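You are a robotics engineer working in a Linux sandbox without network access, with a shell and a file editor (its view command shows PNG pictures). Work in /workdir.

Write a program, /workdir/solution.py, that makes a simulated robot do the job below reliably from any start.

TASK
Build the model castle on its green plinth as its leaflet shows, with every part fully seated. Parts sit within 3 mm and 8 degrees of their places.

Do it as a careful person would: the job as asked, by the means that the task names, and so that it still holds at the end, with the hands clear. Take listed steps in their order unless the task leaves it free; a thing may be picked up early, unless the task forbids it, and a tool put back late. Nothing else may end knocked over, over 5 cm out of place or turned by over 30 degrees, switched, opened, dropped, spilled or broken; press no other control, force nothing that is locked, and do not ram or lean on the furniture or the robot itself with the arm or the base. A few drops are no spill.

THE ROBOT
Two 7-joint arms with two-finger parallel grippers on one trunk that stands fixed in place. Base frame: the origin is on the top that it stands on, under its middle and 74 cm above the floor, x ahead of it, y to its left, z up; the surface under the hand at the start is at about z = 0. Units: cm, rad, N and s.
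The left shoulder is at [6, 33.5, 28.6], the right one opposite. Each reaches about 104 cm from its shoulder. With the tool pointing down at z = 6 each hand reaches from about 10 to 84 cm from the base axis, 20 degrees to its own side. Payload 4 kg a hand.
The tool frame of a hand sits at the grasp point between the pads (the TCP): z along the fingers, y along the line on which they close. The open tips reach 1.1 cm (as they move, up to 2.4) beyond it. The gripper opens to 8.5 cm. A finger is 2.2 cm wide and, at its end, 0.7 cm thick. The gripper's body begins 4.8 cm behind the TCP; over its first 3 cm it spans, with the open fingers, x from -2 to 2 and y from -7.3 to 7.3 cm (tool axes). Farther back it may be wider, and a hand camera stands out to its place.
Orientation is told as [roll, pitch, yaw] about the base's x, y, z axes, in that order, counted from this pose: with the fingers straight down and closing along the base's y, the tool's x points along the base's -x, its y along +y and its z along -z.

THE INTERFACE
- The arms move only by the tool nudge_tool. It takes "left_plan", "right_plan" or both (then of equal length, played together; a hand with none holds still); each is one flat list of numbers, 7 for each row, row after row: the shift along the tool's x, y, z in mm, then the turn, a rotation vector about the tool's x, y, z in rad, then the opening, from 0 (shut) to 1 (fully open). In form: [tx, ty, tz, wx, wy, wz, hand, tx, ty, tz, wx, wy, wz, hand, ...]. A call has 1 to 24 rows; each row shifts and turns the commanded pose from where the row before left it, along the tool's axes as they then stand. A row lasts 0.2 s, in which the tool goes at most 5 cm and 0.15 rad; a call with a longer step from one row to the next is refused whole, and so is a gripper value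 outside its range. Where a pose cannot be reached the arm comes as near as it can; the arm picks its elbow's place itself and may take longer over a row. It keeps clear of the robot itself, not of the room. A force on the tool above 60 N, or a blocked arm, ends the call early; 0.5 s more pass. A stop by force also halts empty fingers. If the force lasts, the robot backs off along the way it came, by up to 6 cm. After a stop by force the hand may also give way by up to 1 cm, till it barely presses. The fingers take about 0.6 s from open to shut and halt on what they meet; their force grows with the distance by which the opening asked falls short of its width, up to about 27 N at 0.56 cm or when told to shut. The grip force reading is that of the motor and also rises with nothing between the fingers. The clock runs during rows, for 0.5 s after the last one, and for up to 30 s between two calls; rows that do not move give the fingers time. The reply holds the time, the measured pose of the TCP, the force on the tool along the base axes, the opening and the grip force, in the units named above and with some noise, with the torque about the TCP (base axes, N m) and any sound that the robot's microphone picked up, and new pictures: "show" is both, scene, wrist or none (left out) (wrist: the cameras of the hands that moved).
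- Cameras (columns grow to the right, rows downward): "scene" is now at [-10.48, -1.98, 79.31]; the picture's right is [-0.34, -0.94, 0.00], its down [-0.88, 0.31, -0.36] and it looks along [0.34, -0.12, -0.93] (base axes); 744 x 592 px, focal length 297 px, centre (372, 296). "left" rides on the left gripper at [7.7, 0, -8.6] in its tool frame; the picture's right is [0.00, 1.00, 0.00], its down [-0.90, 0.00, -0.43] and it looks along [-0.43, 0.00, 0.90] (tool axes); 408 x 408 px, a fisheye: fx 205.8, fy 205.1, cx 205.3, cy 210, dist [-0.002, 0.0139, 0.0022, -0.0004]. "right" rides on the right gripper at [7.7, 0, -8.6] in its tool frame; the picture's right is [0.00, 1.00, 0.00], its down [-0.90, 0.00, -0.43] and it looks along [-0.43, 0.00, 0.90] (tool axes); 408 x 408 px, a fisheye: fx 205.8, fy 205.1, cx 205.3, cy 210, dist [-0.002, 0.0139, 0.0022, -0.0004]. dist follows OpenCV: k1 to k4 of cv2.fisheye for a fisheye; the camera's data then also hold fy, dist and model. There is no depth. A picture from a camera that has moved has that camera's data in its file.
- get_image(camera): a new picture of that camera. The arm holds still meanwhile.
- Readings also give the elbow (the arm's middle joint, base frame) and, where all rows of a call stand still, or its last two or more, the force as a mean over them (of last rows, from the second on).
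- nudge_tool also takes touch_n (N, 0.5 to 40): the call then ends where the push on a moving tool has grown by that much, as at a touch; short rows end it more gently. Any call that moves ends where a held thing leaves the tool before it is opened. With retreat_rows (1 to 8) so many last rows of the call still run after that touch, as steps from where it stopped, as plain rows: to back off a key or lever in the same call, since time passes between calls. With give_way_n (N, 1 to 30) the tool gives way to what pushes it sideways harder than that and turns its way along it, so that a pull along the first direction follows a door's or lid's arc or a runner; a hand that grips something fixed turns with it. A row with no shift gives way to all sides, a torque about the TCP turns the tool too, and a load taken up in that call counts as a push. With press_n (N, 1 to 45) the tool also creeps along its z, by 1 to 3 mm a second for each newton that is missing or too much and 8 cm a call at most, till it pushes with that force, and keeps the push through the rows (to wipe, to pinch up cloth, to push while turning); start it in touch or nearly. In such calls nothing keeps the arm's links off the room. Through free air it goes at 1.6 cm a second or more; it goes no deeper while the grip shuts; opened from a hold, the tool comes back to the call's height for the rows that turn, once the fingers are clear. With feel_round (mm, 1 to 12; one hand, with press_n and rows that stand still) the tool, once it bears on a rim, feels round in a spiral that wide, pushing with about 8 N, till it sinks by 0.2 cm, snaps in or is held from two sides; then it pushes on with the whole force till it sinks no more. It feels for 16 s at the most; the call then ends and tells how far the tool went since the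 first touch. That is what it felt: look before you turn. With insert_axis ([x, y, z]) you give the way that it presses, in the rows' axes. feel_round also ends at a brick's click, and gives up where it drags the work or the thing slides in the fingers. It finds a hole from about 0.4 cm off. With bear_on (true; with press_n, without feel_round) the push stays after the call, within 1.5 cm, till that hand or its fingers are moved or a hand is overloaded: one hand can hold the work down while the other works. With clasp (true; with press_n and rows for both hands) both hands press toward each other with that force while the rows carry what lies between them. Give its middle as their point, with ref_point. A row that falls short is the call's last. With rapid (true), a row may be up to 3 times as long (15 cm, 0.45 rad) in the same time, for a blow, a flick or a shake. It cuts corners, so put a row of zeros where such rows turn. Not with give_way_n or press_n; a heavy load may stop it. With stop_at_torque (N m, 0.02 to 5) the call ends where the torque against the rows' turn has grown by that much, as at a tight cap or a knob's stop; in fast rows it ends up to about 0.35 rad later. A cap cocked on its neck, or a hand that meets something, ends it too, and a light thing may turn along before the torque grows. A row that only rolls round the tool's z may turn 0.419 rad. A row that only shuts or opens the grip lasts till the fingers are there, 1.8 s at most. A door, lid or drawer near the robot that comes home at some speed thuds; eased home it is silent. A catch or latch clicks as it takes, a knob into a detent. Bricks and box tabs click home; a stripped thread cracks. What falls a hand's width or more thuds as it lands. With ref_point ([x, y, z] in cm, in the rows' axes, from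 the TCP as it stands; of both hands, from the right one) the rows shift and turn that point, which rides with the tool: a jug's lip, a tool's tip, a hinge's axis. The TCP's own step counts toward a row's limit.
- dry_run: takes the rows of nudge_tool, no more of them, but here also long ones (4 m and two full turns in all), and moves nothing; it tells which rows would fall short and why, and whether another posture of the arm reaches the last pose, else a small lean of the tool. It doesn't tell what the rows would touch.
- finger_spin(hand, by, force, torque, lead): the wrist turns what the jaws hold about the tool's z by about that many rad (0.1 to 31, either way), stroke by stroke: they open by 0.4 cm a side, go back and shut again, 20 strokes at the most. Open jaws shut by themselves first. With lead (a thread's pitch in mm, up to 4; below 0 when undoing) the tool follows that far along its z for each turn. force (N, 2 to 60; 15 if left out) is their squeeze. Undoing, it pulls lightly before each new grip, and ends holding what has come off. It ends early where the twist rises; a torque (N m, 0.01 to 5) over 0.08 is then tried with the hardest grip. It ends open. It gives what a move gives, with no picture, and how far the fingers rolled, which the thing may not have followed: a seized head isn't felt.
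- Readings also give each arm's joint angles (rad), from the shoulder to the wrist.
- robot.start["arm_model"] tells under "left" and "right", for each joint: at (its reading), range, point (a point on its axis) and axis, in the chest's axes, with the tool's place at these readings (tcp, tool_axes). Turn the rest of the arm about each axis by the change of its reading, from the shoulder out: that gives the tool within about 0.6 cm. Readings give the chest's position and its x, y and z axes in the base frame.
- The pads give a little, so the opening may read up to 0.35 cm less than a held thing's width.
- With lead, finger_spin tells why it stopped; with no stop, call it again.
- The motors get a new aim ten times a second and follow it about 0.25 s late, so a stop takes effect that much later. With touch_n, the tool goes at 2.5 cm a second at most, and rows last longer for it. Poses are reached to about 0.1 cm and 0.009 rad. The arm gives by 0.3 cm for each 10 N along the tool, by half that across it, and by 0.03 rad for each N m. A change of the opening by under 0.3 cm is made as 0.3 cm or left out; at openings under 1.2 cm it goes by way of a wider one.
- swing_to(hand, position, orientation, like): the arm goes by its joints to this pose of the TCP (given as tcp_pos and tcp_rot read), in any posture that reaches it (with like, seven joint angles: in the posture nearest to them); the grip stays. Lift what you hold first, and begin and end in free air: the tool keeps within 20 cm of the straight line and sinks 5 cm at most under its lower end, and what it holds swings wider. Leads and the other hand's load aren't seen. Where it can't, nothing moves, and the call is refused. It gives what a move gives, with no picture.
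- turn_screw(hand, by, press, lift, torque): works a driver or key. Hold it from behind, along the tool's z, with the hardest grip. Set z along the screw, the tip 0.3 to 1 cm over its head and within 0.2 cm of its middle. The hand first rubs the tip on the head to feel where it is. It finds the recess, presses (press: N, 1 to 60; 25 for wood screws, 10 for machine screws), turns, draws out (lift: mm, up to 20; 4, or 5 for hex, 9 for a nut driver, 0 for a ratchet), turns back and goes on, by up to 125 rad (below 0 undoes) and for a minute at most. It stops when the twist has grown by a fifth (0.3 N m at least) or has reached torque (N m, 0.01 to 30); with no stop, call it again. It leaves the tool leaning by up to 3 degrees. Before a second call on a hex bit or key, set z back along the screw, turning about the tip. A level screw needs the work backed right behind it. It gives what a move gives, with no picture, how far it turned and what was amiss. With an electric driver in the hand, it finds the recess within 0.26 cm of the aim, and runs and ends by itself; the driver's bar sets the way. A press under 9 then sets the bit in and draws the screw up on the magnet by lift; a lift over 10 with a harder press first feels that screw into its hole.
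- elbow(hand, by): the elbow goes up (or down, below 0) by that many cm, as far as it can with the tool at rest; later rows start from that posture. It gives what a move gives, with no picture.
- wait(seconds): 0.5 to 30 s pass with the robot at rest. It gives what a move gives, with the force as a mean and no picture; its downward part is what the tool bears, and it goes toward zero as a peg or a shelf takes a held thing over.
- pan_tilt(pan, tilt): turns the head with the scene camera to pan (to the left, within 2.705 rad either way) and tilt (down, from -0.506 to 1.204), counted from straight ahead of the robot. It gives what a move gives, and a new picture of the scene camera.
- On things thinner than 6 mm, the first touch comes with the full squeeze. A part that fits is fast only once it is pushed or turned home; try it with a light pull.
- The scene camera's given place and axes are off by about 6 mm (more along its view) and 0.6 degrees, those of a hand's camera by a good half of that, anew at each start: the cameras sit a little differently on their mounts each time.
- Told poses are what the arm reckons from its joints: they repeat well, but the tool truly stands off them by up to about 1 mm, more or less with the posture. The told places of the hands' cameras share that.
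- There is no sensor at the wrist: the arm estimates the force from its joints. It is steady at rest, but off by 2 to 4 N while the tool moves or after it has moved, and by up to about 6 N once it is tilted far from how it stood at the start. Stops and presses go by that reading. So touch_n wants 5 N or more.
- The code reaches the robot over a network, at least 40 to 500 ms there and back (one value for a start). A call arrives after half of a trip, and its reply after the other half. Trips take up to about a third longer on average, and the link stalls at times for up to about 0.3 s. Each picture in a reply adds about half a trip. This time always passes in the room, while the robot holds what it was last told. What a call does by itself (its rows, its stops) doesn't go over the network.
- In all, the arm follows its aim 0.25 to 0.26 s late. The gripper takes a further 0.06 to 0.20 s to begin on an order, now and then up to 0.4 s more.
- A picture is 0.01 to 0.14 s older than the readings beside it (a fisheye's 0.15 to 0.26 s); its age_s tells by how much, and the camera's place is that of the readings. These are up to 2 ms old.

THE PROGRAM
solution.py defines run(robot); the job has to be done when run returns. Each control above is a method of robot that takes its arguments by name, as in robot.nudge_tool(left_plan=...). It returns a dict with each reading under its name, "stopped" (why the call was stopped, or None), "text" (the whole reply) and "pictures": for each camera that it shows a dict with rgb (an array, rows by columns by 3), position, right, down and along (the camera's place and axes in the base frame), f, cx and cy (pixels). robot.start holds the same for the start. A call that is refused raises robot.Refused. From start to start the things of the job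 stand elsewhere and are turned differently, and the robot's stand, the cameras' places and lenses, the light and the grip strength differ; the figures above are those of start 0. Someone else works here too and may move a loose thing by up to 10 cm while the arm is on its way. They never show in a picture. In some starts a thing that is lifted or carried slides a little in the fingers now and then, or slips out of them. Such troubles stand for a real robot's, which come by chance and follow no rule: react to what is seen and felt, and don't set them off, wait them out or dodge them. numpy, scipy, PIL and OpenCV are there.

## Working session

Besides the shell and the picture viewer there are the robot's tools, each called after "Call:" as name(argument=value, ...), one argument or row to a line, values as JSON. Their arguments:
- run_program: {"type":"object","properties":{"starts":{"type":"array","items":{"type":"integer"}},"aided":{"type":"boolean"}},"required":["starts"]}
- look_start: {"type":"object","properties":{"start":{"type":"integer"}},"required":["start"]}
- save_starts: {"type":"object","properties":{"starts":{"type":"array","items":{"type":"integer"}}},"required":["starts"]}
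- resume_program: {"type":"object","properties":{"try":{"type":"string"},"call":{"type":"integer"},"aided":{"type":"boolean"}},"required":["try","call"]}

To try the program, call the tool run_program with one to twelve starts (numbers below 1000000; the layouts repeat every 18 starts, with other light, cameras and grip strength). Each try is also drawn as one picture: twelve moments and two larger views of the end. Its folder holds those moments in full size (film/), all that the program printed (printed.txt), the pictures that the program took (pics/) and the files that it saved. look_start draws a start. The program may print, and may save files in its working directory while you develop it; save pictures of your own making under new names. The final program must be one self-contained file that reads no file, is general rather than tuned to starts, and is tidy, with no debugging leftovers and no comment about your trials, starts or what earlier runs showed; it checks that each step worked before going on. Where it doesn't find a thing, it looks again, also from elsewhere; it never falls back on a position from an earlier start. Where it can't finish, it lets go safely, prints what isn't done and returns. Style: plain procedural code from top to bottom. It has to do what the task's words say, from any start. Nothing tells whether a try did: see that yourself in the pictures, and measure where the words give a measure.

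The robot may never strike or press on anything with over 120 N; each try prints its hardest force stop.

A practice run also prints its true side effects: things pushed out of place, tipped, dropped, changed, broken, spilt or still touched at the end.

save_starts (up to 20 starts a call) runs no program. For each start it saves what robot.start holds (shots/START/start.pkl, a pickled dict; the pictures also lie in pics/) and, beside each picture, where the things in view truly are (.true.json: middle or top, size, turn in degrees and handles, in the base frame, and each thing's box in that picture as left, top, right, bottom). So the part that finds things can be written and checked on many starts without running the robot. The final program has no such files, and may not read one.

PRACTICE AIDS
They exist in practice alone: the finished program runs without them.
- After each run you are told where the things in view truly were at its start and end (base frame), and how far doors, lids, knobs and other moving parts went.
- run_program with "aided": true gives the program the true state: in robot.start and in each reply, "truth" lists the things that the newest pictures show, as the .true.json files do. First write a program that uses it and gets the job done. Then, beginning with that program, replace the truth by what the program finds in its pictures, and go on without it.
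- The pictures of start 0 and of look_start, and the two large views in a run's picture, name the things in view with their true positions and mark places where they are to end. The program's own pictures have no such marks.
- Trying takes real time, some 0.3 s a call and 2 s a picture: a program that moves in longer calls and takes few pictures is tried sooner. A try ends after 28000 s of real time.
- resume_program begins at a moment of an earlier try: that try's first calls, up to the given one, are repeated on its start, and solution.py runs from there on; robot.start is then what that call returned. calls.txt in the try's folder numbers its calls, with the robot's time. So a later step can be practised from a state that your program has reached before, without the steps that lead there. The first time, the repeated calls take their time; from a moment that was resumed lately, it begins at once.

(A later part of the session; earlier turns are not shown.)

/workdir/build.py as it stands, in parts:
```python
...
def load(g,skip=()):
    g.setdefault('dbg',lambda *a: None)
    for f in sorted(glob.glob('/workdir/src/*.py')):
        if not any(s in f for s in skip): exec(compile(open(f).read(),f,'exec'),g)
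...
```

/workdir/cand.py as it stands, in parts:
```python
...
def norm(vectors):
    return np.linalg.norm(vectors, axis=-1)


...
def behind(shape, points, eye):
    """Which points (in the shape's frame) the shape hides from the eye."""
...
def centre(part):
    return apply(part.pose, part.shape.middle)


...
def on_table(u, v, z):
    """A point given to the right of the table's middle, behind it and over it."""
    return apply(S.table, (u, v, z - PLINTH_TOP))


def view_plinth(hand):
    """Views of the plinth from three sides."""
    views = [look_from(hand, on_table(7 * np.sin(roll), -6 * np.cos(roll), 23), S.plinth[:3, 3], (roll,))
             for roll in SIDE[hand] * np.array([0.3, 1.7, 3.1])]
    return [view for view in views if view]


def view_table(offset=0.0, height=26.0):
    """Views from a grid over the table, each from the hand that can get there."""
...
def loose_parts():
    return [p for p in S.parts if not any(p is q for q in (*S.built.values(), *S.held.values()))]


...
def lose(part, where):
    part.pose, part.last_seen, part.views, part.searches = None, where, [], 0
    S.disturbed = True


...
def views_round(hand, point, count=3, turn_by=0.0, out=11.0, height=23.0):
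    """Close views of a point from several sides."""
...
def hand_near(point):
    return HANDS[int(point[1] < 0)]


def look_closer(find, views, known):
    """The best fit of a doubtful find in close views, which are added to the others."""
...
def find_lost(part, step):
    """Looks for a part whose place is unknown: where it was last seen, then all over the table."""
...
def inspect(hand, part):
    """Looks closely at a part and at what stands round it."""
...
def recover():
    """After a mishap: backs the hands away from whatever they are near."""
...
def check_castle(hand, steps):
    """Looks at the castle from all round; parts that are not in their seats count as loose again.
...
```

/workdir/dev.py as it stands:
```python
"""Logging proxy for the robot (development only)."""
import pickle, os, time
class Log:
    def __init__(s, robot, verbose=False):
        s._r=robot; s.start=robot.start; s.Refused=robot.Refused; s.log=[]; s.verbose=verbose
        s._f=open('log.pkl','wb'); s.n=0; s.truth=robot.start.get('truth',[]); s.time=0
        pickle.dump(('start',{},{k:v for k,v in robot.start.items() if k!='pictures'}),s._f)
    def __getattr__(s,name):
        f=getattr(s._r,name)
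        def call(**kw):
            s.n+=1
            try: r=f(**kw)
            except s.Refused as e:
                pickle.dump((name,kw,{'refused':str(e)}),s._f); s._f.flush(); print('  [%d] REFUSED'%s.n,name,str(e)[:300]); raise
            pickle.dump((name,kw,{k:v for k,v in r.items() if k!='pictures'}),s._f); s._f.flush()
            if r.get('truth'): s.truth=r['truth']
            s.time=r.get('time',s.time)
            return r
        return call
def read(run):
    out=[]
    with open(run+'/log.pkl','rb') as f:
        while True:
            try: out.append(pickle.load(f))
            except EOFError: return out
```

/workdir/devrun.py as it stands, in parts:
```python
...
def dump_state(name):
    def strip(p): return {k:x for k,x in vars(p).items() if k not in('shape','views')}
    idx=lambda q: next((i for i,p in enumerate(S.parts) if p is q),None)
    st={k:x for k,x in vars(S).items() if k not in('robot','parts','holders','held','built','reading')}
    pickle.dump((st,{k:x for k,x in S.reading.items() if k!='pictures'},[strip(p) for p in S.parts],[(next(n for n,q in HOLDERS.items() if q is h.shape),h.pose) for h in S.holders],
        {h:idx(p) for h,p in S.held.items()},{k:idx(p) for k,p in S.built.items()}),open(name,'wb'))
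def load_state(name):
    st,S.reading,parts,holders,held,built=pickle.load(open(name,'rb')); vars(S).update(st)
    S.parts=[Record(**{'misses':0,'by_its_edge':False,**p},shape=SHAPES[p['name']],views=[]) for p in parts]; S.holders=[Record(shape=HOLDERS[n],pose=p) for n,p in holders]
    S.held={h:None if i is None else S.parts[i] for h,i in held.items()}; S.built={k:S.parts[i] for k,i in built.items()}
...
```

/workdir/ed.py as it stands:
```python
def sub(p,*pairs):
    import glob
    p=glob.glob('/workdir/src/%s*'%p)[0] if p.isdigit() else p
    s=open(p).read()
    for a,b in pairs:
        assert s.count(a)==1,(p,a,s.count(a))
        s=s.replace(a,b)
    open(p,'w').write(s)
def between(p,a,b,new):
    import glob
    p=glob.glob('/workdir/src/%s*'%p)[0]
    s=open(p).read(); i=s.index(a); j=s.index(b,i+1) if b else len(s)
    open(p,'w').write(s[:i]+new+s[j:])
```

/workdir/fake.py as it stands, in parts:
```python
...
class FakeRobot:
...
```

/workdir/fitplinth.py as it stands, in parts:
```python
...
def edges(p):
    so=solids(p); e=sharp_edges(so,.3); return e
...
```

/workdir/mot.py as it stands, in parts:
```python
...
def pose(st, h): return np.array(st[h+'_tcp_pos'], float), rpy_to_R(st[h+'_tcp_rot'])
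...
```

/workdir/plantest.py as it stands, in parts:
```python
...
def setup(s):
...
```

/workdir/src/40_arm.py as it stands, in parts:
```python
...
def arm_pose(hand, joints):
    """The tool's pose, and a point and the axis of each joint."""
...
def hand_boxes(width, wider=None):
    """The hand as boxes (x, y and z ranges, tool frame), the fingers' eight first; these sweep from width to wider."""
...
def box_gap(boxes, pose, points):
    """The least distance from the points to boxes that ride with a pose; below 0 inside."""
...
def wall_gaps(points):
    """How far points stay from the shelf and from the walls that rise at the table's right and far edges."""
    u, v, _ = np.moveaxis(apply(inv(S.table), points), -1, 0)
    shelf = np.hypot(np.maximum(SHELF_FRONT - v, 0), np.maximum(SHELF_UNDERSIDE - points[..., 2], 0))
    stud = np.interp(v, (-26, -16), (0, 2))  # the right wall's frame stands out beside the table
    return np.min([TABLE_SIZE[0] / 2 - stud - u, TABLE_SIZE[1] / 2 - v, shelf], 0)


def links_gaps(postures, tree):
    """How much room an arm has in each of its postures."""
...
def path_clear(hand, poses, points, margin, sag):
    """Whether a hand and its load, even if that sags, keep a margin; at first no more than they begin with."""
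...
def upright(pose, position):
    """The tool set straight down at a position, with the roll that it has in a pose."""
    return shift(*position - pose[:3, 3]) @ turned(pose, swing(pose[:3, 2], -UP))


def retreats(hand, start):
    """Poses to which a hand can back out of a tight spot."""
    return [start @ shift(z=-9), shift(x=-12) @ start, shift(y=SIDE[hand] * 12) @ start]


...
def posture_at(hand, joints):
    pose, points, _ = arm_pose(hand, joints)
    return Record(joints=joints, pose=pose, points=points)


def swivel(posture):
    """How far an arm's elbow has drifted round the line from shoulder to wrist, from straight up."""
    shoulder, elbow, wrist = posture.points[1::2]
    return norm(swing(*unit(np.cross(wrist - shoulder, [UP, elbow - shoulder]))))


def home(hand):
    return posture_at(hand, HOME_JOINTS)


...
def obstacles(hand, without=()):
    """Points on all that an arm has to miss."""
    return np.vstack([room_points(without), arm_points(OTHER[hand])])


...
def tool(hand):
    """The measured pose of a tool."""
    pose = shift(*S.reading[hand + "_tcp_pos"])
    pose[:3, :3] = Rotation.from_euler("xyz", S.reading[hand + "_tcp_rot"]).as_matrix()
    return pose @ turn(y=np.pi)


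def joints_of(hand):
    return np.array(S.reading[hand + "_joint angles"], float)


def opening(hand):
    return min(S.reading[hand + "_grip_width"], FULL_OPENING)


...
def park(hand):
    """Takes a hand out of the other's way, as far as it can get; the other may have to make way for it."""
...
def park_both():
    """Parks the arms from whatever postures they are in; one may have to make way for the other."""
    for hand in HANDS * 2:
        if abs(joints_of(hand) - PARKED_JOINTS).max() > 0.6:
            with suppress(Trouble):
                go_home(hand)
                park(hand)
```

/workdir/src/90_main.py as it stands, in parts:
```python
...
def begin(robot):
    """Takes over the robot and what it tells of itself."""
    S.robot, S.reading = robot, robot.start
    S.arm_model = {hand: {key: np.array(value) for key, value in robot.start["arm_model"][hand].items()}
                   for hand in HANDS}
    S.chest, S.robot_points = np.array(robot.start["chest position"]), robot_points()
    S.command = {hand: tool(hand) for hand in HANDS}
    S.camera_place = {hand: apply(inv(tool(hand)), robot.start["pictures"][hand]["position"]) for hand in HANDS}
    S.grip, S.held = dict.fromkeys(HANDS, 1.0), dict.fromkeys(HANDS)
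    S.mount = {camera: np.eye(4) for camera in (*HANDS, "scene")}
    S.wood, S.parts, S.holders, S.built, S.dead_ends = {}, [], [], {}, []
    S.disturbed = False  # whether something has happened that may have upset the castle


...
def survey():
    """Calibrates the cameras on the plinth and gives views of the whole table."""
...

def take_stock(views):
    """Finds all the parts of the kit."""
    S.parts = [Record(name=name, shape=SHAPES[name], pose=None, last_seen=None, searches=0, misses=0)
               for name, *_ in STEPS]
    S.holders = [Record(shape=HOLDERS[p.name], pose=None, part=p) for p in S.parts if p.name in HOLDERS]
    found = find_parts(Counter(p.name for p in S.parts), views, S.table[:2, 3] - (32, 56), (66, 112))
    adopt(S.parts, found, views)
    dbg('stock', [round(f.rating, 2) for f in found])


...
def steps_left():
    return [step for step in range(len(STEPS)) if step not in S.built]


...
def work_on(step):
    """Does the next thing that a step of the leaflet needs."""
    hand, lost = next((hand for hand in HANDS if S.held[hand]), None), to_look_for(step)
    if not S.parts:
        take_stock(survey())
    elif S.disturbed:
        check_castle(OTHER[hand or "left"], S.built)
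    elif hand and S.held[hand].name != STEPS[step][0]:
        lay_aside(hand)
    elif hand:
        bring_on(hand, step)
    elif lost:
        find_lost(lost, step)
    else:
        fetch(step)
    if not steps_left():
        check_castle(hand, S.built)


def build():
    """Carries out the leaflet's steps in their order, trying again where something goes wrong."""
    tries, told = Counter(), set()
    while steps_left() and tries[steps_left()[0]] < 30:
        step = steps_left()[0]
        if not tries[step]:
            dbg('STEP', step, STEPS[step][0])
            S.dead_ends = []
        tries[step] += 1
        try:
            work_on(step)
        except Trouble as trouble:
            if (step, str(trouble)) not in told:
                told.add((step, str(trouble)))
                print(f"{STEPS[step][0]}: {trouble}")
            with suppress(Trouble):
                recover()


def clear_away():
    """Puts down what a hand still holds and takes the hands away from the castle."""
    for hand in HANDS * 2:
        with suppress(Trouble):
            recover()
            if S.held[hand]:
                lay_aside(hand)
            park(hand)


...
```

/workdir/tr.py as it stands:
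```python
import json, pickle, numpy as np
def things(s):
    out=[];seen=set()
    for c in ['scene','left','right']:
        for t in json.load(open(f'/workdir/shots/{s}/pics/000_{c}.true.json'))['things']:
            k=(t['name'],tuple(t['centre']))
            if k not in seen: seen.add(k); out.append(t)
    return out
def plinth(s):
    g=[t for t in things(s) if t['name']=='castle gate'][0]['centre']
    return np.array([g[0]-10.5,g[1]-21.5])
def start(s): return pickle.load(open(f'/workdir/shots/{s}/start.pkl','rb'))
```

```bash
cd /workdir && cat t37.py; cat t19.py | head -40; cat devinit.py
```

```text
from t19 import *
def state(f,hand):
    load_state(f); print(f,'plinth',S.plinth[:3,3])
    for h in HANDS:
        p=posture_at(h,joints_of(h)); print(' ',h,'tcp',tool(h)[:3,3],'z',tool(h)[:3,2],'J',joints_of(h),'sw %.2f'%swivel(p),'elbow',p.points[3],'wrist',p.points[5],'gap %.2f'%links_gaps([p],cKDTree(obstacles(h)))[0], 'hand gap %.2f'%box_gap(hand_boxes(opening(h)),tool(h),obstacles(h)))
    print('  range',S.arm_model[hand]['range'].T)
    st=S.command[hand]; goal=home(hand).pose
    print('  park',why(hand,posture_at(hand,PARKED_JOINTS).pose))
    for n,stop in (('home',goal),('up',upright(st,goal[:3,3])),*[('ret',r) for r in retreats(hand,st)]): print('  ',n,why(hand,stop,sag=0))
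    points,now=obstacles(hand),joints_of(hand)
    for joints in (HOME_JOINTS,PARKED_JOINTS):
        way=[posture_at(hand,b) for b in np.linspace(now,joints,12)]
        print('  swing',links_gaps(way,cKDTree(points)),path_clear(hand,[p.pose for p in way],points,2.9,SAG))
state('runs/033_start267/state120.pkl','right')
state('runs/033_start269/state297.pkl','left')
import dev
for r,a in (('033_start267',114),('033_start269',289)):
    L=dev.read('runs/'+r)
    for i in range(a,min(a+10,len(L))):
        n,k,x=L[i]; print(i,n,[ (q,len(v)//7) for q,v in k.items() if 'plan' in q],x.get('stopped'),[x.get(h+'_tcp_pos') for h in HANDS])
from rv import *
np.set_printoptions(precision=2,suppress=True,linewidth=200)
D.dbg=lambda *a,**k:None
prepare()
def why(hand,goal,then=(),margin=1.5,sag=SAG):
    points=obstacles(hand); tree=cKDTree(points); now=posture_at(hand,joints_of(hand)); now.pose=S.command[hand]; out=[]
    for path in routes(hand,now.pose,goal):
        P=follow(hand,now.joints,[*path,*then])
        out.append('f' if not P else 'l' if not links_clear(P,tree,now) else 'p' if not path_clear(hand,[now.pose,*path],points,margin,sag) else 's' if swivel(P[-1])>.6 else 'OK')
    return ''.join(out)
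if __name__=='__main__':
    load_state('runs/027_start45/state102.pkl')
    for h in HANDS: print(h,tool(h)[:3,3],tool(h)[:3,1],joints_of(h),swivel(posture_at(h,joints_of(h))),S.held[h] and S.held[h].name)
    hand='right' if S.held['right'] else 'left'; o=OTHER[hand]
    def lf(hand,eye,target):
        aim = turn(*swing(-UP, unit(target - eye))); goals = [aim @ pointing_down((0, 0, 0), roll) @ turn(y=CLEAR_VIEW) for roll in np.arange(12) * np.pi / 6]
        goals = [shift(*eye - apply(goal, S.camera_place[hand])) @ goal for goal in goals]
        points, boxes = obstacles(hand), hand_boxes(opening(hand)); tree = cKDTree(points); out=''
        for g in goals:
            out+='b' if min(box_gap(boxes, g, points), ground_gap(boxes, g)) <= 2.9 else 'r' if not reach(hand,g) else 'l' if not reach(hand,g,tree) else '['+why(hand,g)[:12]+']'
        print((eye-target).round(),out)
    D.look_from=lf; S.held[hand].pose=tool(hand)@S.held[hand].in_hand; side_view(hand)
    load_state('runs/027_start46/state125.pkl'); part=S.held['right']
    skyline = max([PLINTH_TOP + 1] + [apply(p.pose, p.shape.skin)[:, 2].max() for p in S.built.values()])
    goal=seat_of(14)@inv(part.in_hand); print(joints_of('right'),goal[:3,3],goal[:3,0],why('right',shift(z=skyline+SAG+1.5-seat_of(14)[2,3])@goal,[goal,goal@shift(z=-5)],1.0))
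from tr import things as _things, plinth as _plinth
import pickle
TRUE={'short castle wall':'short wall','long castle wall':'long wall','castle keep':'keep','castle gate':'gate','portcullis':'portcullis','gatehouse top':'gatehouse top','grey tower foot':'tower foot','white turret':'turret','blue turret roof':'roof','keep battlement':'battlement','red flag':'flag'}
REF=pickle.load(open('/workdir/cache/ref.pkl','rb'))
def dev_start(robot, s, parts=True):
    begin(robot)
    p=_plinth(s); S.table=S.plinth=shift(p[0],p[1],2.2)@turn(z=-np.pi/2)
    S.leaflet=S.plinth@shift(0,22.5,-1.8)@turn(x=-0.523)
    if parts: S.parts=[Record(name=n,pose=p,shape=SHAPES[n]) for n,p in REF[s]]
```

```bash
cd /workdir && cat > t39.py <<'E'
from plantest import *
np.set_printoptions(precision=2,suppress=True,linewidth=200)
LOG=[]
D.dbg=lambda *a,**k:LOG.append(a[0])
def fake_from(f,s):
    R=FakeRobot(s); D.begin(R); load_state(f); S.robot=R
    R.r=dict(S.reading); R.q={h:joints_of(h) for h in HANDS}; R.cmd={h:tool(h) for h in HANDS}; S.command={h:tool(h) for h in HANDS}
    return R
if __name__=='__main__':
  for f,s,h in (('runs/033_start267/state120.pkl',267%18,'right'),('runs/033_start269/state297.pkl',269%18,'left')):
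    for seed in range(4):
        np.random.seed(seed); R=fake_from(f,s); LOG.clear(); t=time.time()
        try: park(h)
        except Trouble as e: print('T',e)
        print(f[5:17],seed,'dist %.1f'%norm(tool(h)[:3,3]-posture_at(h,PARKED_JOINTS).pose[:3,3]),joints_of(h),'calls',R.calls,LOG,'%.0fs'%(time.time()-t))
E
python3 t39.py
```

```text
033_start267 0 dist 0.0 [ 0.27 -0.26  0.14  1.2   0.1   1.7  -0.09] calls 2 [] 0s
033_start267 1 dist 0.0 [ 0.27 -0.26  0.14  1.2   0.1   1.7  -0.09] calls 2 [] 0s
033_start267 2 dist 0.0 [ 0.27 -0.26  0.14  1.2   0.1   1.7  -0.09] calls 2 [] 0s
033_start267 3 dist 0.0 [ 0.27 -0.26  0.14  1.2   0.1   1.7  -0.09] calls 2 [] 0s
033_start269 0 dist 0.0 [ 0.13 -0.25  0.06  1.2   0.04  1.7  -0.04] calls 4 [] 4s
033_start269 1 dist 0.0 [ 0.   -0.25  0.    1.2   0.    1.7   0.  ] calls 3 ['swing'] 2s
033_start269 2 dist 0.0 [ 0.   -0.25  0.    1.2   0.    1.7   0.  ] calls 3 ['swing'] 2s
033_start269 3 dist 0.0 [ 0.   -0.25  0.    1.2   0.    1.7   0.  ] calls 5 ['swing'] 5s
```

```bash
cd /workdir && cat > t40.py <<'E'
from t39 import *
D.photograph=lambda c: Record()
import random
def parked(h): return norm(tool(h)[:3,3]-posture_at(h,PARKED_JOINTS).pose[:3,3])<2.5
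for s in map(int,sys.argv[1:]):
    setup(s); np.random.seed(s); random.seed(s); LOG.clear(); t=time.time(); bad=[]
    S.dead_ends=[]
    for p in S.parts: p.views=[]
    parts,holders=S.parts,S.holders; S.parts=[]; S.holders=[]
    park_both()
    nv=0
    for h in HANDS:
        park(OTHER[h]); nv+=len(view_plinth(h))
    V=view_table(); park('left'); park('right')
    if not(parked('left') and parked('right')): bad.append('survey')
    S.parts,S.holders=parts,holders; few=0
    for k in range(24):
        h=random.choice(HANDS); spot=on_table(random.uniform(-55,55),random.uniform(-30,22),1)
        if random.random()<.7: h=hand_near(spot)
        v=views_round(h,spot,random.choice((3,4,5)),random.choice((0,1,2)))
        if not parked(OTHER[h]): bad.append((k,OTHER[h])); dump_state('cache/stuck_%d_%d.pkl'%(s,k))
        if h==hand_near(spot) and len(v)<2: few+=1; bad.append(('few',h,len(v),spot[:2].round()))
    print(s,nv,len(V),bad,Counter(LOG),'%.0fs'%(time.time()-t),flush=True)
E
(timeout 550 python3 t40.py 0 2 4 6 8 10 12 14 16 > o1 2>&1 & timeout 550 python3 t40.py 1 3 5 7 9 11 13 15 17 > o2 2>&1; wait); cat o1 o2 | cut -c1-300
```

```text
0 6 40 [] Counter({'elbow': 39, 'swing': 5}) 42s
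2 6 39 [('few', 'left', 1, array([ 2., 31.]))] Counter({'elbow': 31, 'swing': 4}) 44s
4 6 39 [('few', 'left', 0, array([ 2., 35.]))] Counter({'elbow': 41, 'swing': 5}) 38s
6 6 37 [('few', 'right', 0, array([  0., -32.])), ('few', 'left', 0, array([13.,  1.]))] Counter({'elbow': 32, 'swing': 5}) 101s
8 6 37 [('few', 'left', 1, array([-3., 46.])), ('few', 'left', 0, array([3., 8.])), (16, 'right'), ('few', 'right', 1, array([ -1., -36.]))] Counter({'elbow': 31, 'swing': 6, 'make way for': 1}) 60s
10 6 40 [('few', 'right', 0, array([ 32., -60.]))] Counter({'elbow': 32, 'swing': 4}) 43s
12 6 36 [('few', 'right', 0, array([  0., -36.]))] Counter({'elbow': 32, 'swing': 7}) 59s
14 6 39 [] Counter({'elbow': 37, 'swing': 4}) 36s
16 6 39 [] Counter({'elbow': 34, 'swing': 3}) 36s
1 6 40 [] Counter({'elbow': 33, 'swing': 4}) 43s
3 6 39 [('few', 'right', 1, array([  6., -40.]))] Counter({'elbow': 33, 'swing': 5}) 48s
5 6 40 [('few', 'right', 0, array([  2., -56.])), ('few', 'right', 1, array([  2., -43.]))] Counter({'elbow': 31, 'swing': 4}) 40s
7 6 37 [] Counter({'elbow': 34, 'swing': 5}) 47s
9 6 37 [('few', 'left', 1, array([-2., 43.])), ('few', 'right', 1, array([-4., -5.]))] Counter({'elbow': 30, 'swing': 5}) 54s
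11 6 39 [('few', 'right', 1, array([  2., -53.]))] Counter({'elbow': 30, 'swing': 4}) 33s
13 6 39 [] Counter({'elbow': 27, 'swing': 5}) 33s
15 6 39 [('few', 'left', 0, array([ 3., 35.]))] Counter({'elbow': 36, 'swing': 4}) 38s
17 6 39 [('few', 'left', 1, array([ 7., 30.])), ('few', 'left', 0, array([ 4., 32.]))] Counter({'elbow': 41, 'swing': 6}) 45s
```

```bash
cd /workdir && cat > t41.py <<'E'
import t19
from t39 import *
why=t19.why
D.dbg=lambda *a,**k:LOG.append(a[0])
def state(f,s,hand):
    R=fake_from(f,s); print(f,'plinth',S.plinth[:3,3])
    for h in HANDS:
        p=posture_at(h,joints_of(h)); print(' ',h,'tcp',tool(h)[:3,3],'z',tool(h)[:3,2],'J',joints_of(h),'sw %.2f'%swivel(p),'elbow',p.points[3],'wrist',p.points[5],'gap %.2f'%links_gaps([p],cKDTree(obstacles(h)))[0], 'hand gap %.2f'%box_gap(hand_boxes(opening(h)),tool(h),obstacles(h)))
    st=S.command[hand]; goal=home(hand).pose
    print('  park',why(hand,posture_at(hand,PARKED_JOINTS).pose))
    for n,stop in (('home',goal),('up',upright(st,goal[:3,3])),*[('ret',r) for r in retreats(hand,st)]): print('  ',n,why(hand,stop,sag=0))
    points,now=obstacles(hand),joints_of(hand)
    for joints in (HOME_JOINTS,PARKED_JOINTS):
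        way=[posture_at(hand,b) for b in np.linspace(now,joints,12)]
        print('  swing',links_gaps(way,cKDTree(points)),path_clear(hand,[p.pose for p in way],points,2.9,SAG))
    for k in range(3):
        park(hand); print('after park',tool(hand)[:3,3],joints_of(hand))
state('cache/stuck_8_16.pkl',8,'right')
E
python3 t41.py
```

```text
cache/stuck_8_16.pkl plinth [25.51 16.46  2.2 ]
  left tcp [21.79  7.93 11.53] z [-0.63 -0.09 -0.77] J [ 0.21  0.72 -0.52  1.93 -0.18  1.06  2.58] sw 0.35 elbow [33.17 27.89 60.33] wrist [41.34 10.57 35.38] gap 2.43 hand gap 6.25
  right tcp [-21.99 -28.67  30.91] z [ 0.51 -0.23 -0.83] J [ 2.63  0.41 -0.36  1.53 -0.02  1.79  1.2 ] sw 0.18 elbow [ -8.22 -24.47  67.26] wrist [-37.68 -21.57  56.67] gap 3.66 hand gap 3.00
  park ffffffffffffffffffffffffffffff
   home flfflfflfflfffffffffffffffffff
   up flfflfflfflffffffffffffffffllf
   ret ffffffffffffffffffffffffffffff
   ret ffffffffffffffffffffffffffffff
   ret pffpffpffpfffffffffffffffffpff
  swing [ 3.66  3.79  3.94  0.73 -4.77 -3.16  4.15  4.71  4.49  4.25  4.02  3.83] False
  swing [ 3.66  4.01  4.13 -4.   -2.35  4.36  4.01  3.35  2.1   2.01  2.99  3.28] False
after park [-21.36 -22.5   47.29] [ 2.29 -0.02 -0.38  1.34 -0.09  1.82  1.79]
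after park [-17.02 -24.35  31.39] [ 2.65  0.34 -0.55  1.68  0.3   1.8   1.43]
after park [-25.82 -30.65  37.16] [ 2.85  0.3  -0.53  1.41  0.28  1.84  2.2 ]
```

```bash
cd /workdir && cat > t42.py <<'E'
import dev,glob,numpy as np
for r in sorted(glob.glob('runs/03[123]_start*')+glob.glob('runs/029_start*')):
    L=dev.read(r); o=[]
    for h in ('left','right'):
        J=np.array([x[h+'_joint angles'] for n,k,x in L if isinstance(x,dict) and h+'_joint angles' in x]); o.append('%.2f..%.2f'%(J[:,0].min(),J[:,0].max()))
    print(r[5:],*o,end=' | ')
E
python3 t42.py; python3 - <<'E'
import pickle,numpy as np
np.set_printoptions(precision=2,suppress=True)
s=pickle.load(open('/workdir/shots/0/start.pkl','rb')); print(); print(s['arm_model']['left']['range'],s['arm_model']['right']['range'])
E
```

```text
029_start216 -0.96..2.13 -0.92..1.92 | 029_start217 -1.04..2.58 -0.81..1.66 | 029_start218 -1.05..2.13 -0.58..1.98 | 029_start219 -1.05..1.86 -0.95..1.86 | 029_start220 -1.64..1.98 -0.24..1.92 | 029_start221 -0.96..1.84 -0.64..1.77 | 031_start222 -1.62..1.51 -0.74..2.07 | 031_start223 -1.37..2.25 -2.21..1.86 | 031_start224 -1.59..2.05 -0.11..2.12 | 031_start225 -1.59..1.98 -0.65..2.04 | 031_start226 -0.65..1.77 -1.16..1.95 | 031_start227 -1.06..1.64 -0.64..1.57 | 031_start228 -1.08..1.98 -1.10..2.10 | 031_start229 -1.51..1.95 -1.26..2.17 | 032_start230 -1.04..1.90 -0.56..2.33 | 032_start231 -1.57..1.77 -0.83..2.12 | 032_start232 -1.13..1.88 -0.69..2.17 | 032_start233 -1.67..1.52 -0.48..2.24 | 032_start237 -1.74..1.94 -0.87..1.73 | 032_start246 -0.86..1.83 -0.96..1.94 | 033_start255 -0.93..1.46 -0.71..1.49 | 033_start256 -1.61..1.80 -0.42..2.33 | 033_start259 -1.99..2.60 -0.30..2.56 | 033_start260 -1.97..1.27 -0.22..2.34 | 033_start261 -1.76..1.94 -0.61..2.11 | 033_start265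 -1.83..1.51 -0.29..2.28 | 033_start267 -1.39..1.48 0.09..1.67 | 033_start269 -1.31..1.79 -0.07..1.70 | 
[[-3.05433, 3.05433], [-2.19911, 2.19911], [-3.05433, 3.05433], [0.03491, 2.53073], [-3.05433, 3.05433], [-2.04204, 2.04204], [-3.05433, 3.05433]] [[-3.05433, 3.05433], [-2.19911, 2.19911], [-3.05433, 3.05433], [0.03491, 2.53073], [-3.05433, 3.05433], [-2.04204, 2.04204], [-3.05433, 3.05433]]
```

```bash
cd /workdir && cat > t42.py <<'E'
from t39 import *
import dev,glob
D.begin(FakeRobot(0))
for r in sorted(glob.glob('runs/03[123]_start*')+glob.glob('runs/029_start*')):
    L=dev.read(r); o=[]
    for h in ('left','right'):
        J=np.array([x[h+'_joint angles'] for n,k,x in L if isinstance(x,dict) and h+'_joint angles' in x])
        P=[arm_pose(h,j) for j in J]
        o.append('e%.0f w%.0f t%.0f'%(min(p[1][3,0] for p in P),min(p[1][5,0] for p in P),min(p[0][0,3] for p in P)))
    print(r[10:],*o,end=' | ')
E
python3 t42.py
```

```text
tart216 e-7 w5 t10 e-7 w-5 t1 | tart217 e-6 w1 t10 e-7 w-6 t0 | tart218 e-7 w-2 t9 e-4 w-3 t10 | tart219 e-13 w0 t7 e-13 w-6 t9 | tart220 e-6 w-6 t5 e-4 w0 t10 | tart221 e-12 w8 t7 e-6 w0 t9 | tart222 e-8 w0 t8 e-4 w-3 t3 | tart223 e-8 w0 t0 e-10 w-8 t-2 | tart224 e-14 w1 t6 e-4 w-5 t3 | tart225 e-7 w1 t3 e-4 w-11 t-4 | tart226 e-5 w6 t9 e-14 w2 t7 | tart227 e-4 w8 t9 e-5 w4 t9 | tart228 e-10 w1 t3 e-4 w0 t6 | tart229 e-8 w-6 t6 e-7 w-4 t2 | tart230 e-5 w2 t10 e-7 w0 t10 | tart231 e-4 w-5 t9 e-4 w-5 t1 | tart232 e-6 w-11 t8 e-7 w-3 t9 | tart233 e-5 w1 t4 e-6 w-4 t2 | tart237 e-5 w-1 t5 e-9 w-6 t0 | tart246 e-8 w7 t4 e-4 w-1 t5 | tart255 e-7 w6 t9 e-5 w3 t10 | tart256 e-7 w-2 t7 e-7 w-5 t1 | tart259 e-8 w2 t2 e-11 w-8 t-2 | tart260 e-14 w6 t4 e-5 w0 t1 | tart261 e-10 w3 t3 e-4 w-11 t-4 | tart265 e-7 w7 t6 e-4 w-2 t10 | tart267 e-4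 w2 t6 e-4 w12 t9 | tart269 e-7 w1 t9 e-4 w-5 t1 | 
```

```bash
cd /workdir && cat > e6.py <<'E'
from ed import *
sub('40',('''    """How far points stay from the shelf and from the walls that rise at the table's right and far edges."""''','''    """How far points stay from the shelf, the walls at the table's right and far edges and the unseen room behind."""'''),
('return np.min([TABLE_SIZE[0] / 2 - stud - u, TABLE_SIZE[1] / 2 - v, shelf], 0)','return np.min([TABLE_SIZE[0] / 2 - stud - u, TABLE_SIZE[1] / 2 - v, shelf, points[..., 0] + 25], 0)'))
sub('90',('''    if not S.parts:
        take_stock(survey())
    elif S.disturbed:''','''    if S.disturbed:'''),
('''def take_stock(views):
    """Finds all the parts of the kit."""
''','''def take_stock():
    """Finds all the parts of the kit."""
    views = survey()
'''),
('''    S.disturbed = False  # whether''','''    S.told = set()
    S.disturbed = False  # whether'''))
between('90','def build():','def clear_away','''def attempt(topic, task, *arguments):
    """Does a task; where that goes wrong, tells why and backs the hands away."""
    try:
        task(*arguments)
    except Trouble as trouble:
        if (topic, str(trouble)) not in S.told:
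            S.told.add((topic, str(trouble)))
            print(f"{topic}: {trouble}")
        with suppress(Trouble):
            recover()


def build():
    """Carries out the leaflet's steps in their order, trying again where something goes wrong."""
    tries = Counter()
    while steps_left() and tries[steps_left()[0]] < 30:
        step = steps_left()[0]
        if not tries[step]:
            dbg('STEP', step, STEPS[step][0])
            S.dead_ends = []
        tries[step] += 1
        attempt(f"step {step + 1}", work_on, step)


''')
sub('90',('''        return
    build()
''','''        return
    for _ in range(4):
        if not S.parts:
            attempt("survey", take_stock)
    build()
'''))
E
cat ed.py; python3 e6.py; sed -n 100,175p src/90_main.py; grep -n "attempt" src/*.py | cut -c1-140
```

```text
def sub(p,*pairs):
    import glob
    p=glob.glob('/workdir/src/%s*'%p)[0] if p.isdigit() else p
    s=open(p).read()
    for a,b in pairs:
        assert s.count(a)==1,(p,a,s.count(a))
        s=s.replace(a,b)
    open(p,'w').write(s)
def between(p,a,b,new):
    import glob
    p=glob.glob('/workdir/src/%s*'%p)[0]
    s=open(p).read(); i=s.index(a); j=s.index(b,i+1) if b else len(s)
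    open(p,'w').write(s[:i]+new+s[j:])

def to_look_for(step):
    """A lost part that is worth a search now, or None; one that a step needs is worth more searches."""
    name = STEPS[step][0]
    needed = not any(p.name == name and p.pose is not None for p in loose_parts())
    lost = (p for p in loose_parts() if p.pose is None and p.searches < (5 if needed and p.name == name else 2))
    return next(lost, None)


def work_on(step):
    """Does the next thing that a step of the leaflet needs."""
    hand, lost = next((hand for hand in HANDS if S.held[hand]), None), to_look_for(step)
    if S.disturbed:
        check_castle(OTHER[hand or "left"], S.built)
    elif hand and S.held[hand].name != STEPS[step][0]:
        lay_aside(hand)
    elif hand:
        bring_on(hand, step)
    elif lost:
        find_lost(lost, step)
    else:
        fetch(step)
    if not steps_left():
        check_castle(hand, S.built)


def attempt(topic, task, *arguments):
    """Does a task; where that goes wrong, tells why and backs the hands away."""
    try:
        task(*arguments)
    except Trouble as trouble:
        if (topic, str(trouble)) not in S.told:
            S.told.add((topic, str(trouble)))
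            print(f"{topic}: {trouble}")
        with suppress(Trouble):
            recover()


def build():
    """Carries out the leaflet's steps in their order, trying again where something goes wrong."""
    tries = Counter()
    while steps_left() and tries[steps_left()[0]] < 30:
        step = steps_left()[0]
        if not tries[step]:
            dbg('STEP', step, STEPS[step][0])
            S.dead_ends = []
        tries[step] += 1
        attempt(f"step {step + 1}", work_on, step)


def clear_away():
    """Puts down what a hand still holds and takes the hands away from the castle."""
    for hand in HANDS * 2:
        with suppress(Trouble):
            recover()
            if S.held[hand]:
                lay_aside(hand)
            park(hand)


def run(robot):
    """Finds the parts, builds the castle and tells what isn't done."""
    for shape in SHAPES.values():
        shape.templates, shape.grips = list(templates(shape)), grips(shape)
    begin(robot)
    if not find_table():
        print("Nothing is built: the plinth was not found.")
        return
    for _ in range(4):
        if not S.parts:
            attempt("survey", take_stock)
    build()
    clear_away()
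    left = [STEPS[step][0] for step in steps_left()]
    print("Not done: " + ", ".join(left) if left else "The castle is built.")
src/70_handling.py:483:    for attempt, along in enumerate(WIDER_SEARCH if part.failures else FIRST_SEARCH):
src/70_handling.py:484:        aside = along, 0.05 * np.sin(2.4 * (attempt + part.failures)) * bool(along)
src/70_handling.py:488:        dbg('touch', attempt, apply(inv(seat_of(step)), (tool(hand) @ part.in_hand)[:3, 3]), S.reading[hand + '_force
src/70_handling.py:494:        if over_seat() > depth - 0.15 and below is None and part.failures and attempt % 3 == 2:
src/90_main.py:126:def attempt(topic, task, *arguments):
src/90_main.py:147:        attempt(f"step {step + 1}", work_on, step)
src/90_main.py:170:            attempt("survey", take_stock)
```

```bash
cd /workdir && python3 - <<'E'
from ed import *
sub('90',('def attempt(topic','def try_to(topic'),('attempt(f"step {step + 1}", work_on, step)','try_to(STEPS[step][0], work_on, step)'),('attempt("survey"','try_to("survey"'))
E
cat > t43.py <<'E'
from t39 import *
import traceback
D.look_from=lambda *a,**k:None
def T(name,f):
    R=fake_from('runs/033_start269/state297.pkl',269%18); S.told=set()
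    try: r=f(); print(name,'ok',r,sorted(S.built),[p.name for p in S.parts if p.pose is None])
    except Trouble as e: print(name,'Trouble',e)
    except Exception: print(name,traceback.format_exc()[-400:])
T('inspect',lambda:inspect('left',loose_parts()[0]))
T('castle',lambda:check_castle('left',S.built))
def fl(n):
    p=loose_parts()[0]; lose(p,centre(p)); p.searches=n; return find_lost(p,steps_left()[0])
T('lost0',lambda:fl(0)); T('lost3',lambda:fl(3))
def lc():
    p=loose_parts()[0]; return look_closer(p,[],[])
T('closer',lc)
E
python3 t43.py; cat src/60_planning.py
```

```text
inspect rkdir/src/70_handling.py", line 137, in inspect
    middle = centre(part)
  File "/workdir/src/30_finding.py", line 187, in centre
    return apply(part.pose, part.shape.middle)
  File "/workdir/src/00_head.py", line 55, in apply
    return np.asarray(points, float) @ pose[:3, :3].T + pose[:3, 3]
                                       ~~~~^^^^^^^^
TypeError: 'NoneType' object is not subscriptable

castle                                                                                   ~~~~~~~~~~~^^^^^^^^^^^^^^^^^^
  File "/workdir/devrun.py", line 33, in truth_error
    t=truth_of(part,pose)
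  File "/workdir/devrun.py", line 29, in truth_of
    T=[t for t in S.robot.truth if TRUE.get(t['name'])==part.name]
                  ^^^^^^^^^^^^^
AttributeError: 'FakeRobot' object has no attribute 'truth'

lost0 urn find_lost(p,steps_left()[0])
                               ~~~~~~^^^
  File "/workdir/src/30_finding.py", line 187, in centre
    return apply(part.pose, part.shape.middle)
  File "/workdir/src/00_head.py", line 55, in apply
    return np.asarray(points, float) @ pose[:3, :3].T + pose[:3, 3]
                                       ~~~~^^^^^^^^
TypeError: 'NoneType' object is not subscriptable

lost3 urn find_lost(p,steps_left()[0])
                               ~~~~~~^^^
  File "/workdir/src/30_finding.py", line 187, in centre
    return apply(part.pose, part.shape.middle)
  File "/workdir/src/00_head.py", line 55, in apply
    return np.asarray(points, float) @ pose[:3, :3].T + pose[:3, 3]
                                       ~~~~^^^^^^^^
TypeError: 'NoneType' object is not subscriptable

closer n look_closer
    spot = centre(find) * (1, 1, 0)
           ~~~~~~^^^^^^
  File "/workdir/src/30_finding.py", line 187, in centre
    return apply(part.pose, part.shape.middle)
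  File "/workdir/src/00_head.py", line 55, in apply
    return np.asarray(points, float) @ pose[:3, :3].T + pose[:3, 3]
                                       ~~~~^^^^^^^^
TypeError: 'NoneType' object is not subscriptable



# ---------------------------------------------------------------- choosing grips

STAND_OFF = 5.0  # how far back along its fingers a hand waits before and after a grip
PLAY = 1.6  # how much wider than a part the fingers open to take it
LET_GO = 0.7  # and to leave it
GRIP_DEPTHS = (0.22, 0.5, 0.75, 1.1, 1.6, 2.3, 3.1)  # how far the finger tips may reach over a part


def grips(shape):
    """Ways to hold a shape, the firm ones first: the tool's pose in the shape's frame and the width."""
    found = []
    for rank, (axis, width) in enumerate(shape.pinches):
        closing = np.eye(3)[axis]
        a, b = np.delete(np.eye(3), axis, 0)
        middle = np.array([0, 0, width / 2 if axis == Z else shape.middle[2]])
        steps = np.arange(-90, 91)[:, None] * 0.1
        face = (middle + (steps * a)[:, None] + steps * b).reshape(-1, 3)
        face = face[np.logical_and(*[inside(shape.solids, face + closing * s * (width / 2 - 0.01)) for s in (1, -1)])]
        boxes = hand_boxes(width + 0.2)
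        for angle in np.arange(24 // (shape.turns if axis == Z else 1)) * np.pi / 12:
            for y in (closing, -closing)[:2 if axis == Z or shape.turns == 1 else 1]:
                z = np.cos(angle) * a + np.sin(angle) * b
                x = np.cross(y, z)
                across, along = (face - face.mean(0)) @ x, (face - face.mean(0)) @ z
                for side, depth in product((0, 0.7, -0.7, 1.5, -1.5, 4, -4, 7, -7), GRIP_DEPTHS):
                    under = abs(across - side) < 1.1
                    tip = along[under].min(initial=99) + depth
                    pressed = under & (along < tip)
                    if (pressed & (abs(across - side) < 0.85)).sum() < 15:
                        continue
                    pose = frame(x, y, z, face.mean(0) + side * x + (tip - tip_reach(width)) * z)
                    lever, spot = np.sqrt(face[pressed].var(0).sum()), face[pressed].mean(0)
                    cost = (0.1 * rank + 0.1 / min(lever, 0.85) + 0.15 / min(depth, 2.3) + 0.04 * norm(spot - middle)
                            + 0.2 * abs(across[pressed].mean() - side))
                    if box_gap(boxes, pose, shape.skin) > 0.05:
                        found.append(Record(pose=pose, width=width, depth=depth, cost=cost))
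    return sorted(found, key=lambda grip: grip.cost)


def grips_for(part):
    """A part's grips; a flag that has fallen over can also be held by its pole with the pads level."""
    shape = part.shape
    if part.name != "flag" or part.pose[2, 2] > 0.9:
        return shape.grips
    level = turn(z=np.arctan2(-part.pose[2, 0], part.pose[2, 1]))
    rolled = [Record(**{**vars(grip), "pose": level @ grip.pose}) for grip in shape.grips]
    return shape.grips + [g for g in rolled if box_gap(hand_boxes(g.width + 0.2), g.pose, shape.skin) > 0.05]


def symmetries(shape):
    return [turn(z=2 * np.pi * k / shape.turns) for k in range(shape.turns)]


def slant(pose):
    """How far a tool's fingers are from pointing straight down."""
    return np.arccos(np.clip(-pose[2, 2], -1, 1))


def access(hand, part):
    """A test of whether a hand can come to a pose, open or shut there and leave, with the other one parked."""
    other = OTHER[hand]
    points = np.vstack([room_points([part]), arm_points(other, posture_at(other, PARKED_JOINTS), bare=True)])
    tree, known = cKDTree(points), {}

    def works(pose, width, wider, margin):
        boxes = hand_boxes(width, wider)
        back, lifted = pose @ shift(z=-STAND_OFF), shift(z=STAND_OFF) @ pose
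        key = tuple(np.round(pose[:3] / (0.05, 0.05, 0.05, 4)).ravel())
        if key not in known:
            known[key] = Record(near=points[tree.query_ball_point(apply(pose, (0, 0, -10)), 20)], reached=None)
        if known[key].reached is False or ground_gap(boxes, pose) < np.interp(margin, (0.15, 0.35), (-0.15, 0.15)):
            return False
        if any(box_gap(boxes, p, known[key].near) < margin for p in (pose, pose @ shift(z=-2), back, lifted)):
            return False
        if known[key].reached is None:
            known[key].reached = not (dead_end(hand, back) or dead_end(hand, lifted)) and bool(
                reach(hand, back, tree, (pose, lifted)))
        return known[key].reached

    return works


def seat_of(step):
    """Where the part of a step belongs."""
    _, base, place, _ = STEPS[step]
    return (S.plinth if base is None else S.built[base].pose) @ place


def placing(works, part, step, grip, steepest, margins=(0.8, 0.2)):
    """The turn in which a part in this grip can be lowered into its seat, or None."""
    if slant(grip.pose) > steepest:
        return None
    for margin in margins:
        for spin in symmetries(part.shape):
            if works(seat_of(step) @ spin @ grip.pose, grip.width, grip.width + LET_GO, margin):
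                return spin
    return None


def free_spots(part, hanging=UPRIGHT):
    """Poses in which a part, tilted as it hangs, could be put on level ground with room all round, the best first."""
    poses = [resting(part.shape, frame(*hanging[:3, :3].T, np.zeros(3)), k * np.pi / 4) for k in range(8)]
    body = apply(poses[0], part.shape.skin)
    plot = np.unique(box_points(np.array([np.c_[body.min(0) - 1, body.max(0) + 1]]), 1.8) * (1, 1, 0), axis=0)
    spots = np.array([on_table(u, v, 0) for u in np.arange(-44, 45, 2) for v in np.arange(-16, 21, 2)])
    plots = spots[:, None, None] + [apply(turn(z=k * np.pi / 4), plot) for k in range(8)]
    points = room_points([part])
    room = cKDTree(points[(points[:, 2] > BOARD_TOP) & (points[:, 2] < 20), :2]).query(plots[..., :2])[0].min(2)
    room[np.ptp(ground(plots), axis=2) > 0] = 0
    shoulders = np.min([norm(spots - (6, SIDE[hand] * 33, 0)) for hand in HANDS], 0)
    cost = 0.05 * norm(spots - S.plinth[:3, 3]) - np.minimum(room.max(1), 6) - 0.4 * np.minimum(shoulders, 27)
    chosen = []
    for k in np.argsort(cost):
        if room[k].max() > 1 and all(norm(spots[k] - spots[other]) > 7 for other in chosen):
            chosen.append(k)
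    return [shift(*spots[k] + UP * ground(spots[k])) @ pose
            for k in chosen[:6] for pose, gap in zip(poses, room[k]) if gap > 1]


def setting_down(works, spots, grip):
    """One of the poses in which a part in this grip can be stood on the table, or None."""
    if slant(grip.pose) < 1.15:
        for pose in spots:
            if works(pose @ grip.pose, grip.width, grip.width + PLAY, 0.8):
                return pose
    return None


def hands_apart(giving, taking):
    """Whether two hands can hold a part in these grips at once, the second coming and the first leaving."""
    if giving.pose[:3, 2] @ taking.pose[:3, 2] > 0.3:
        return False
    points = apply(giving.pose, box_points(hand_boxes(giving.width, giving.width + LET_GO), 0.6))
    boxes = hand_boxes(taking.width, taking.width + PLAY)
    leaving, coming = -giving.pose[:3, 2], taking.pose[:3, 2]
    return all(box_gap(boxes, taking.pose, points + way * far) > 0.4
               for way, far in ((coming, 0), (coming, 1.5), (coming, 3), (leaving, 1.5), (leaving, 3)))


def meeting(part, holds):
    """A pose in free air at which both hands can hold a part, each with its tool as holds tells; or None."""
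    points = room_points([part])
    tree = cKDTree(points)
    square = turn(*swing(unit(holds["right"][:3, 2] - holds["left"][:3, 2]), np.eye(3)[1]))
    square = square @ shift(*-part.shape.middle)
    beside = S.plinth[1, 3] - np.copysign(17, S.plinth[1, 3])
    for spot, yaw in product([(32, beside, 22), (32, 0, 30)], (0, 0.4, -0.4)):
        poses = [shift(*spot) @ turn(z=yaw) @ turn(y=k * np.pi / 6) @ square for k in range(12)]
        poses.sort(key=lambda pose: sum(slant(pose @ hold) - (pose @ hold)[2, 0] / 3 for hold in holds.values()))
        for pose in poses:
            arms = {}
            for hand, hold in holds.items():
                at, back = pose @ hold, pose @ hold @ shift(z=-STAND_OFF)
                if slant(at) < 1.8 and box_gap(hand_boxes(FULL_OPENING), at, points) > 2.5:
                    arms[hand] = not (dead_end(hand, at) or dead_end(hand, back)) and reach(hand, at, tree, [back])
            if len(arms) == 2 and all(arms.values()):
                return pose
    return None


def handing_over(hand, part, giving, receiving):
    """The other hand's grip and the pose at which it can take over a part in this grip, or None."""
    tries = 0
    for grip in receiving:
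        for spin in symmetries(part.shape)[::max(part.shape.turns // 8, 1)]:
            taking = Record(pose=spin @ grip.pose, width=grip.width)
            if tries < 8 and hands_apart(giving, taking):
                tries += 1
                pose = meeting(part, {hand: giving.pose, OTHER[hand]: taking.pose})
                if pose is not None:
                    return taking, pose
    return None


def ways_on(part, step):
    """What can be done with a part once it is held, from the best to the last resort.

    Each way is an action and a test that gives, for a hand and a grip, what the action needs, or None.
    """
    works, spots = {hand: access(hand, part) for hand in HANDS}, free_spots(part)
    stands = part.name not in HOLDERS

    def can_place(steepest):
        margins = (0.8, 0.2, 0.0) if holder_of(part) else (0.8, 0.2)
        return lambda hand, grip: placing(works[hand], part, step, grip, steepest, margins)

    def can_set_down(hand, grip):
        return setting_down(works[hand], spots, grip) if stands else None

    @cache
    def receiving(hand, straight):
        good = (g for g in part.shape.grips if (slant(g.pose) < 0.1) == straight and slant(g.pose) < 1.1
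                and (placing(works[hand], part, step, g, 0.6) is not None or can_set_down(hand, g) is not None))
        return list(islice(good, 6 if straight else 40))

    def can_hand_over(straight):
        return lambda hand, grip: handing_over(hand, part, grip, receiving(OTHER[hand], straight))

    return works, [("place", can_place(0.3)), ("set down", can_set_down), ("place", can_place(0.9)),
                   ("hand over", can_hand_over(True)), ("hand over", can_hand_over(False))]


def plan_pick(part, step, at_hand=None):
    """The hand and the grip to take a part with, so that it can be brought on to its seat; or None."""
    works, ways = ways_on(part, step)
    picks = []
    for hand, grip, spin in product(HANDS, grips_for(part), symmetries(part.shape)):
        pose = part.pose @ spin @ grip.pose
        if slant(pose) < 1.15:
            far = norm(pose[:2, 3] - (6, SIDE[hand] * 33))
            cost = (grip.cost + 0.3 * slant(pose) + 0.6 * slant(grip.pose) + 0.003 * abs(far - 40)
                    - 0.15 * (hand == at_hand))
            picks += [Record(hand=hand, grip=grip, spin=spin, pose=pose, play=play, margin=margin, cost=cost + extra)
                      for play, margin, extra in ((PLAY, 0.6, 0), (1.0, 0.35, 0.2), (0.7, 0.15, 1.0))]
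    picks.sort(key=lambda pick: pick.cost)
    anyhow = [("lay aside", lambda hand, grip: True)]
    for last_resort, choices in ((False, ways), (True, ways), (False, anyhow), (True, anyhow)):
        for action, test in choices:
            useless = set()
            for pick in picks:
                key, width = (pick.hand, id(pick.grip)), pick.grip.width
                if key in useless or (pick.margin < 0.2 or pick.grip.cost > 1.0) != last_resort:
                    continue
                if action in ("place", "set down") and slant(pick.grip.pose) > 1.15:
                    continue
                if works[pick.hand](pick.pose, width, min(width + pick.play, FULL_OPENING), pick.margin):
                    if test(pick.hand, pick.grip) is not None:
                        dbg('plan', action, quiet=True)
                        return Record(hand=pick.hand, spin=pick.spin, pose=pick.grip.pose, width=width,
                                      depth=pick.grip.depth, play=pick.play, margin=pick.margin,
                                      cost=pick.grip.cost + (choices is anyhow))
                    useless.add(key)
    return None


def ways_out(part):
    """Level shifts that take a part to more open ground without running it into anything, the best first."""
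    skin = apply(part.pose, part.shape.skin[::2])
    board = np.c_[BOARD_MIDDLE - BOARD_SIZE / 2, BOARD_MIDDLE + BOARD_SIZE / 2]
    board = apply(S.plinth, box_points(np.array([[*board, [BOARD_TOP - PLINTH_TOP] * 2]]), 0.4))
    points = np.vstack([room_points([part]), board])
    tree = cKDTree(points[points[:, 2] > skin[:, 2].min() + 0.25])
    ways = []
    for angle in np.arctan2(*part.pose[1::-1, int(abs(part.pose[2, 0]) > 0.7)]) + np.arange(24) * np.pi / 12:
        crowding = np.inf
        for length in np.arange(0, 24.1, 0.5):
            way = length * np.array([np.cos(angle), np.sin(angle), 0])
            gaps, end = np.minimum(tree.query(skin + way, distance_upper_bound=4)[0], 4), centre(part) + way
            if (gaps < 0.35).sum() > 1.3 * crowding + 2:
                break
            crowding = min(crowding, (gaps < 0.35).sum())
            if length % 2 == 0 and length:
                room = gaps.mean() + min(gaps.min(), 2) - 1.5 * (np.ptp(ground(skin + way)) > 0)
                handy = min(27, *[norm(end - (6, SIDE[hand] * 33, 0)) for hand in HANDS]) + min(end[0], 15)
                ways.append((room + 0.15 * handy - 0.1 * length - 0.03 * norm(end - S.plinth[:3, 3]), way))
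    chosen = []
    for _, way in sorted(ways, key=lambda entry: -entry[0]):
        if all(norm(way - other) > 1.9 for other in chosen):
            chosen.append(way)
    return chosen


def touches(part, works):
    """Hands and poses in which the shut finger tips can rest on a part, those over its middle first.

    A flag's pole would roll away from under them, so they go on its pennant.
    """
    skin, spots = apply(part.pose, part.shape.skin), []
    flat = skin[part.shape.skin[:, 0] > 0.7] if part.name == "flag" else skin
    for point in sorted(flat, key=lambda point: norm(point[:2] - flat[:, :2].mean(0))):
        if all(norm(point[:2] - spot[:2]) > 1.5 for spot in spots):
            under = flat[norm(flat[:, :2] - point[:2]) < 1.1]
            spots.append(np.r_[under[:, :2].mean(0), under[:, 2].max()])
    leans = [np.zeros(3)] + [size * turn(z=k * np.pi / 3)[:3, 0] for size in (0.4, 0.8) for k in range(6)]
    hands = sorted(HANDS, key=lambda hand: abs(norm(spots[0] - (6, SIDE[hand] * 33, 0)) - 40))
    for spot, lean, hand, roll in product(spots[:5], leans, hands, np.arange(12) * np.pi / 6):
        pose = turned(pointing_down(spot, roll), lean) @ shift(z=-tip_reach(0) - norm(lean))
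        if box_gap(hand_boxes(0), pose, skin) > -0.05 and works[hand](pose, 0, 0, 0.25):
            yield hand, pose


def plan_drag(part, step):
    """A hand, its pose on a part and a shift that draws the part toward where it can be gripped; or None."""
    if hovering(part.shape, part.pose) < -0.45 or part.name in HOLDERS and abs(part.pose[2, 2]) > 0.9:
        return None
    works = {hand: access(hand, part) for hand in HANDS}
    starts, here, plans = list(islice(touches(part, works), 10)), part.pose, []
    for way in ways_out(part)[:30]:
        for hand, pose in starts:
            if all(works[hand](at, 0, 0, 0.25) for at in line(pose, shift(*way) @ pose, step=1.5)[::-1]):
                plans.append((hand, pose, way))
                break
    costs = []
    for rank, (_, _, way) in enumerate(plans[:14]):
        part.pose = settled(part.shape, shift(*way) @ here)
        pick = plan_pick(part, step)
        costs.append(0.02 * rank + (pick.cost - pick.margin if pick else 9 - 0.02 * norm(way)))
    part.pose = here
    return plans[np.argmin(costs)] if plans else None
```

```bash
cd /workdir && sed -i 's/loose_parts()\[0\]/next(p for p in loose_parts() if p.pose is not None)/g; s/^import traceback/import traceback; D.truth_error=lambda *a:0/' t43.py && sed -i 's/^def T(name,f):/for sh in SHAPES.values(): sh.templates=list(templates(sh))\ndef T(name,f):/' t43.py && python3 t43.py
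```

```text
inspect ^^^^^^^^^^^^^^^^^^^^^^^^^^^^^^^^^^^^^^^^^^^^^^^
  File "/workdir/src/70_handling.py", line 146, in inspect
    note_holder(part)
    ~~~~~~~~~~~^^^^^^
  File "/workdir/src/70_handling.py", line 21, in note_holder
    if holder.part is part and abs(part.pose[2, 2]) > 0.9 and ground(centre(part)) < PLINTH_TOP:
       ^^^^^^^^^^^
AttributeError: 'types.SimpleNamespace' object has no attribute 'part'

castle  seat), coloured(part.shape, seat, views, others), twist, truth_error(part, None, step), show=(views[0], [(part.shape, seated.pose), (part.shape, free.pose)]))
                                                                                                                                                                                                   ~~~~~^^^
IndexError: list index out of range

lost0 ok None [0, 1, 2, 3, 4] ['portcullis', 'gatehouse top']
lost3 ok None [0, 1, 2, 3, 4] ['portcullis', 'gatehouse top']
closer ok [] [0, 1, 2, 3, 4] ['portcullis']
```

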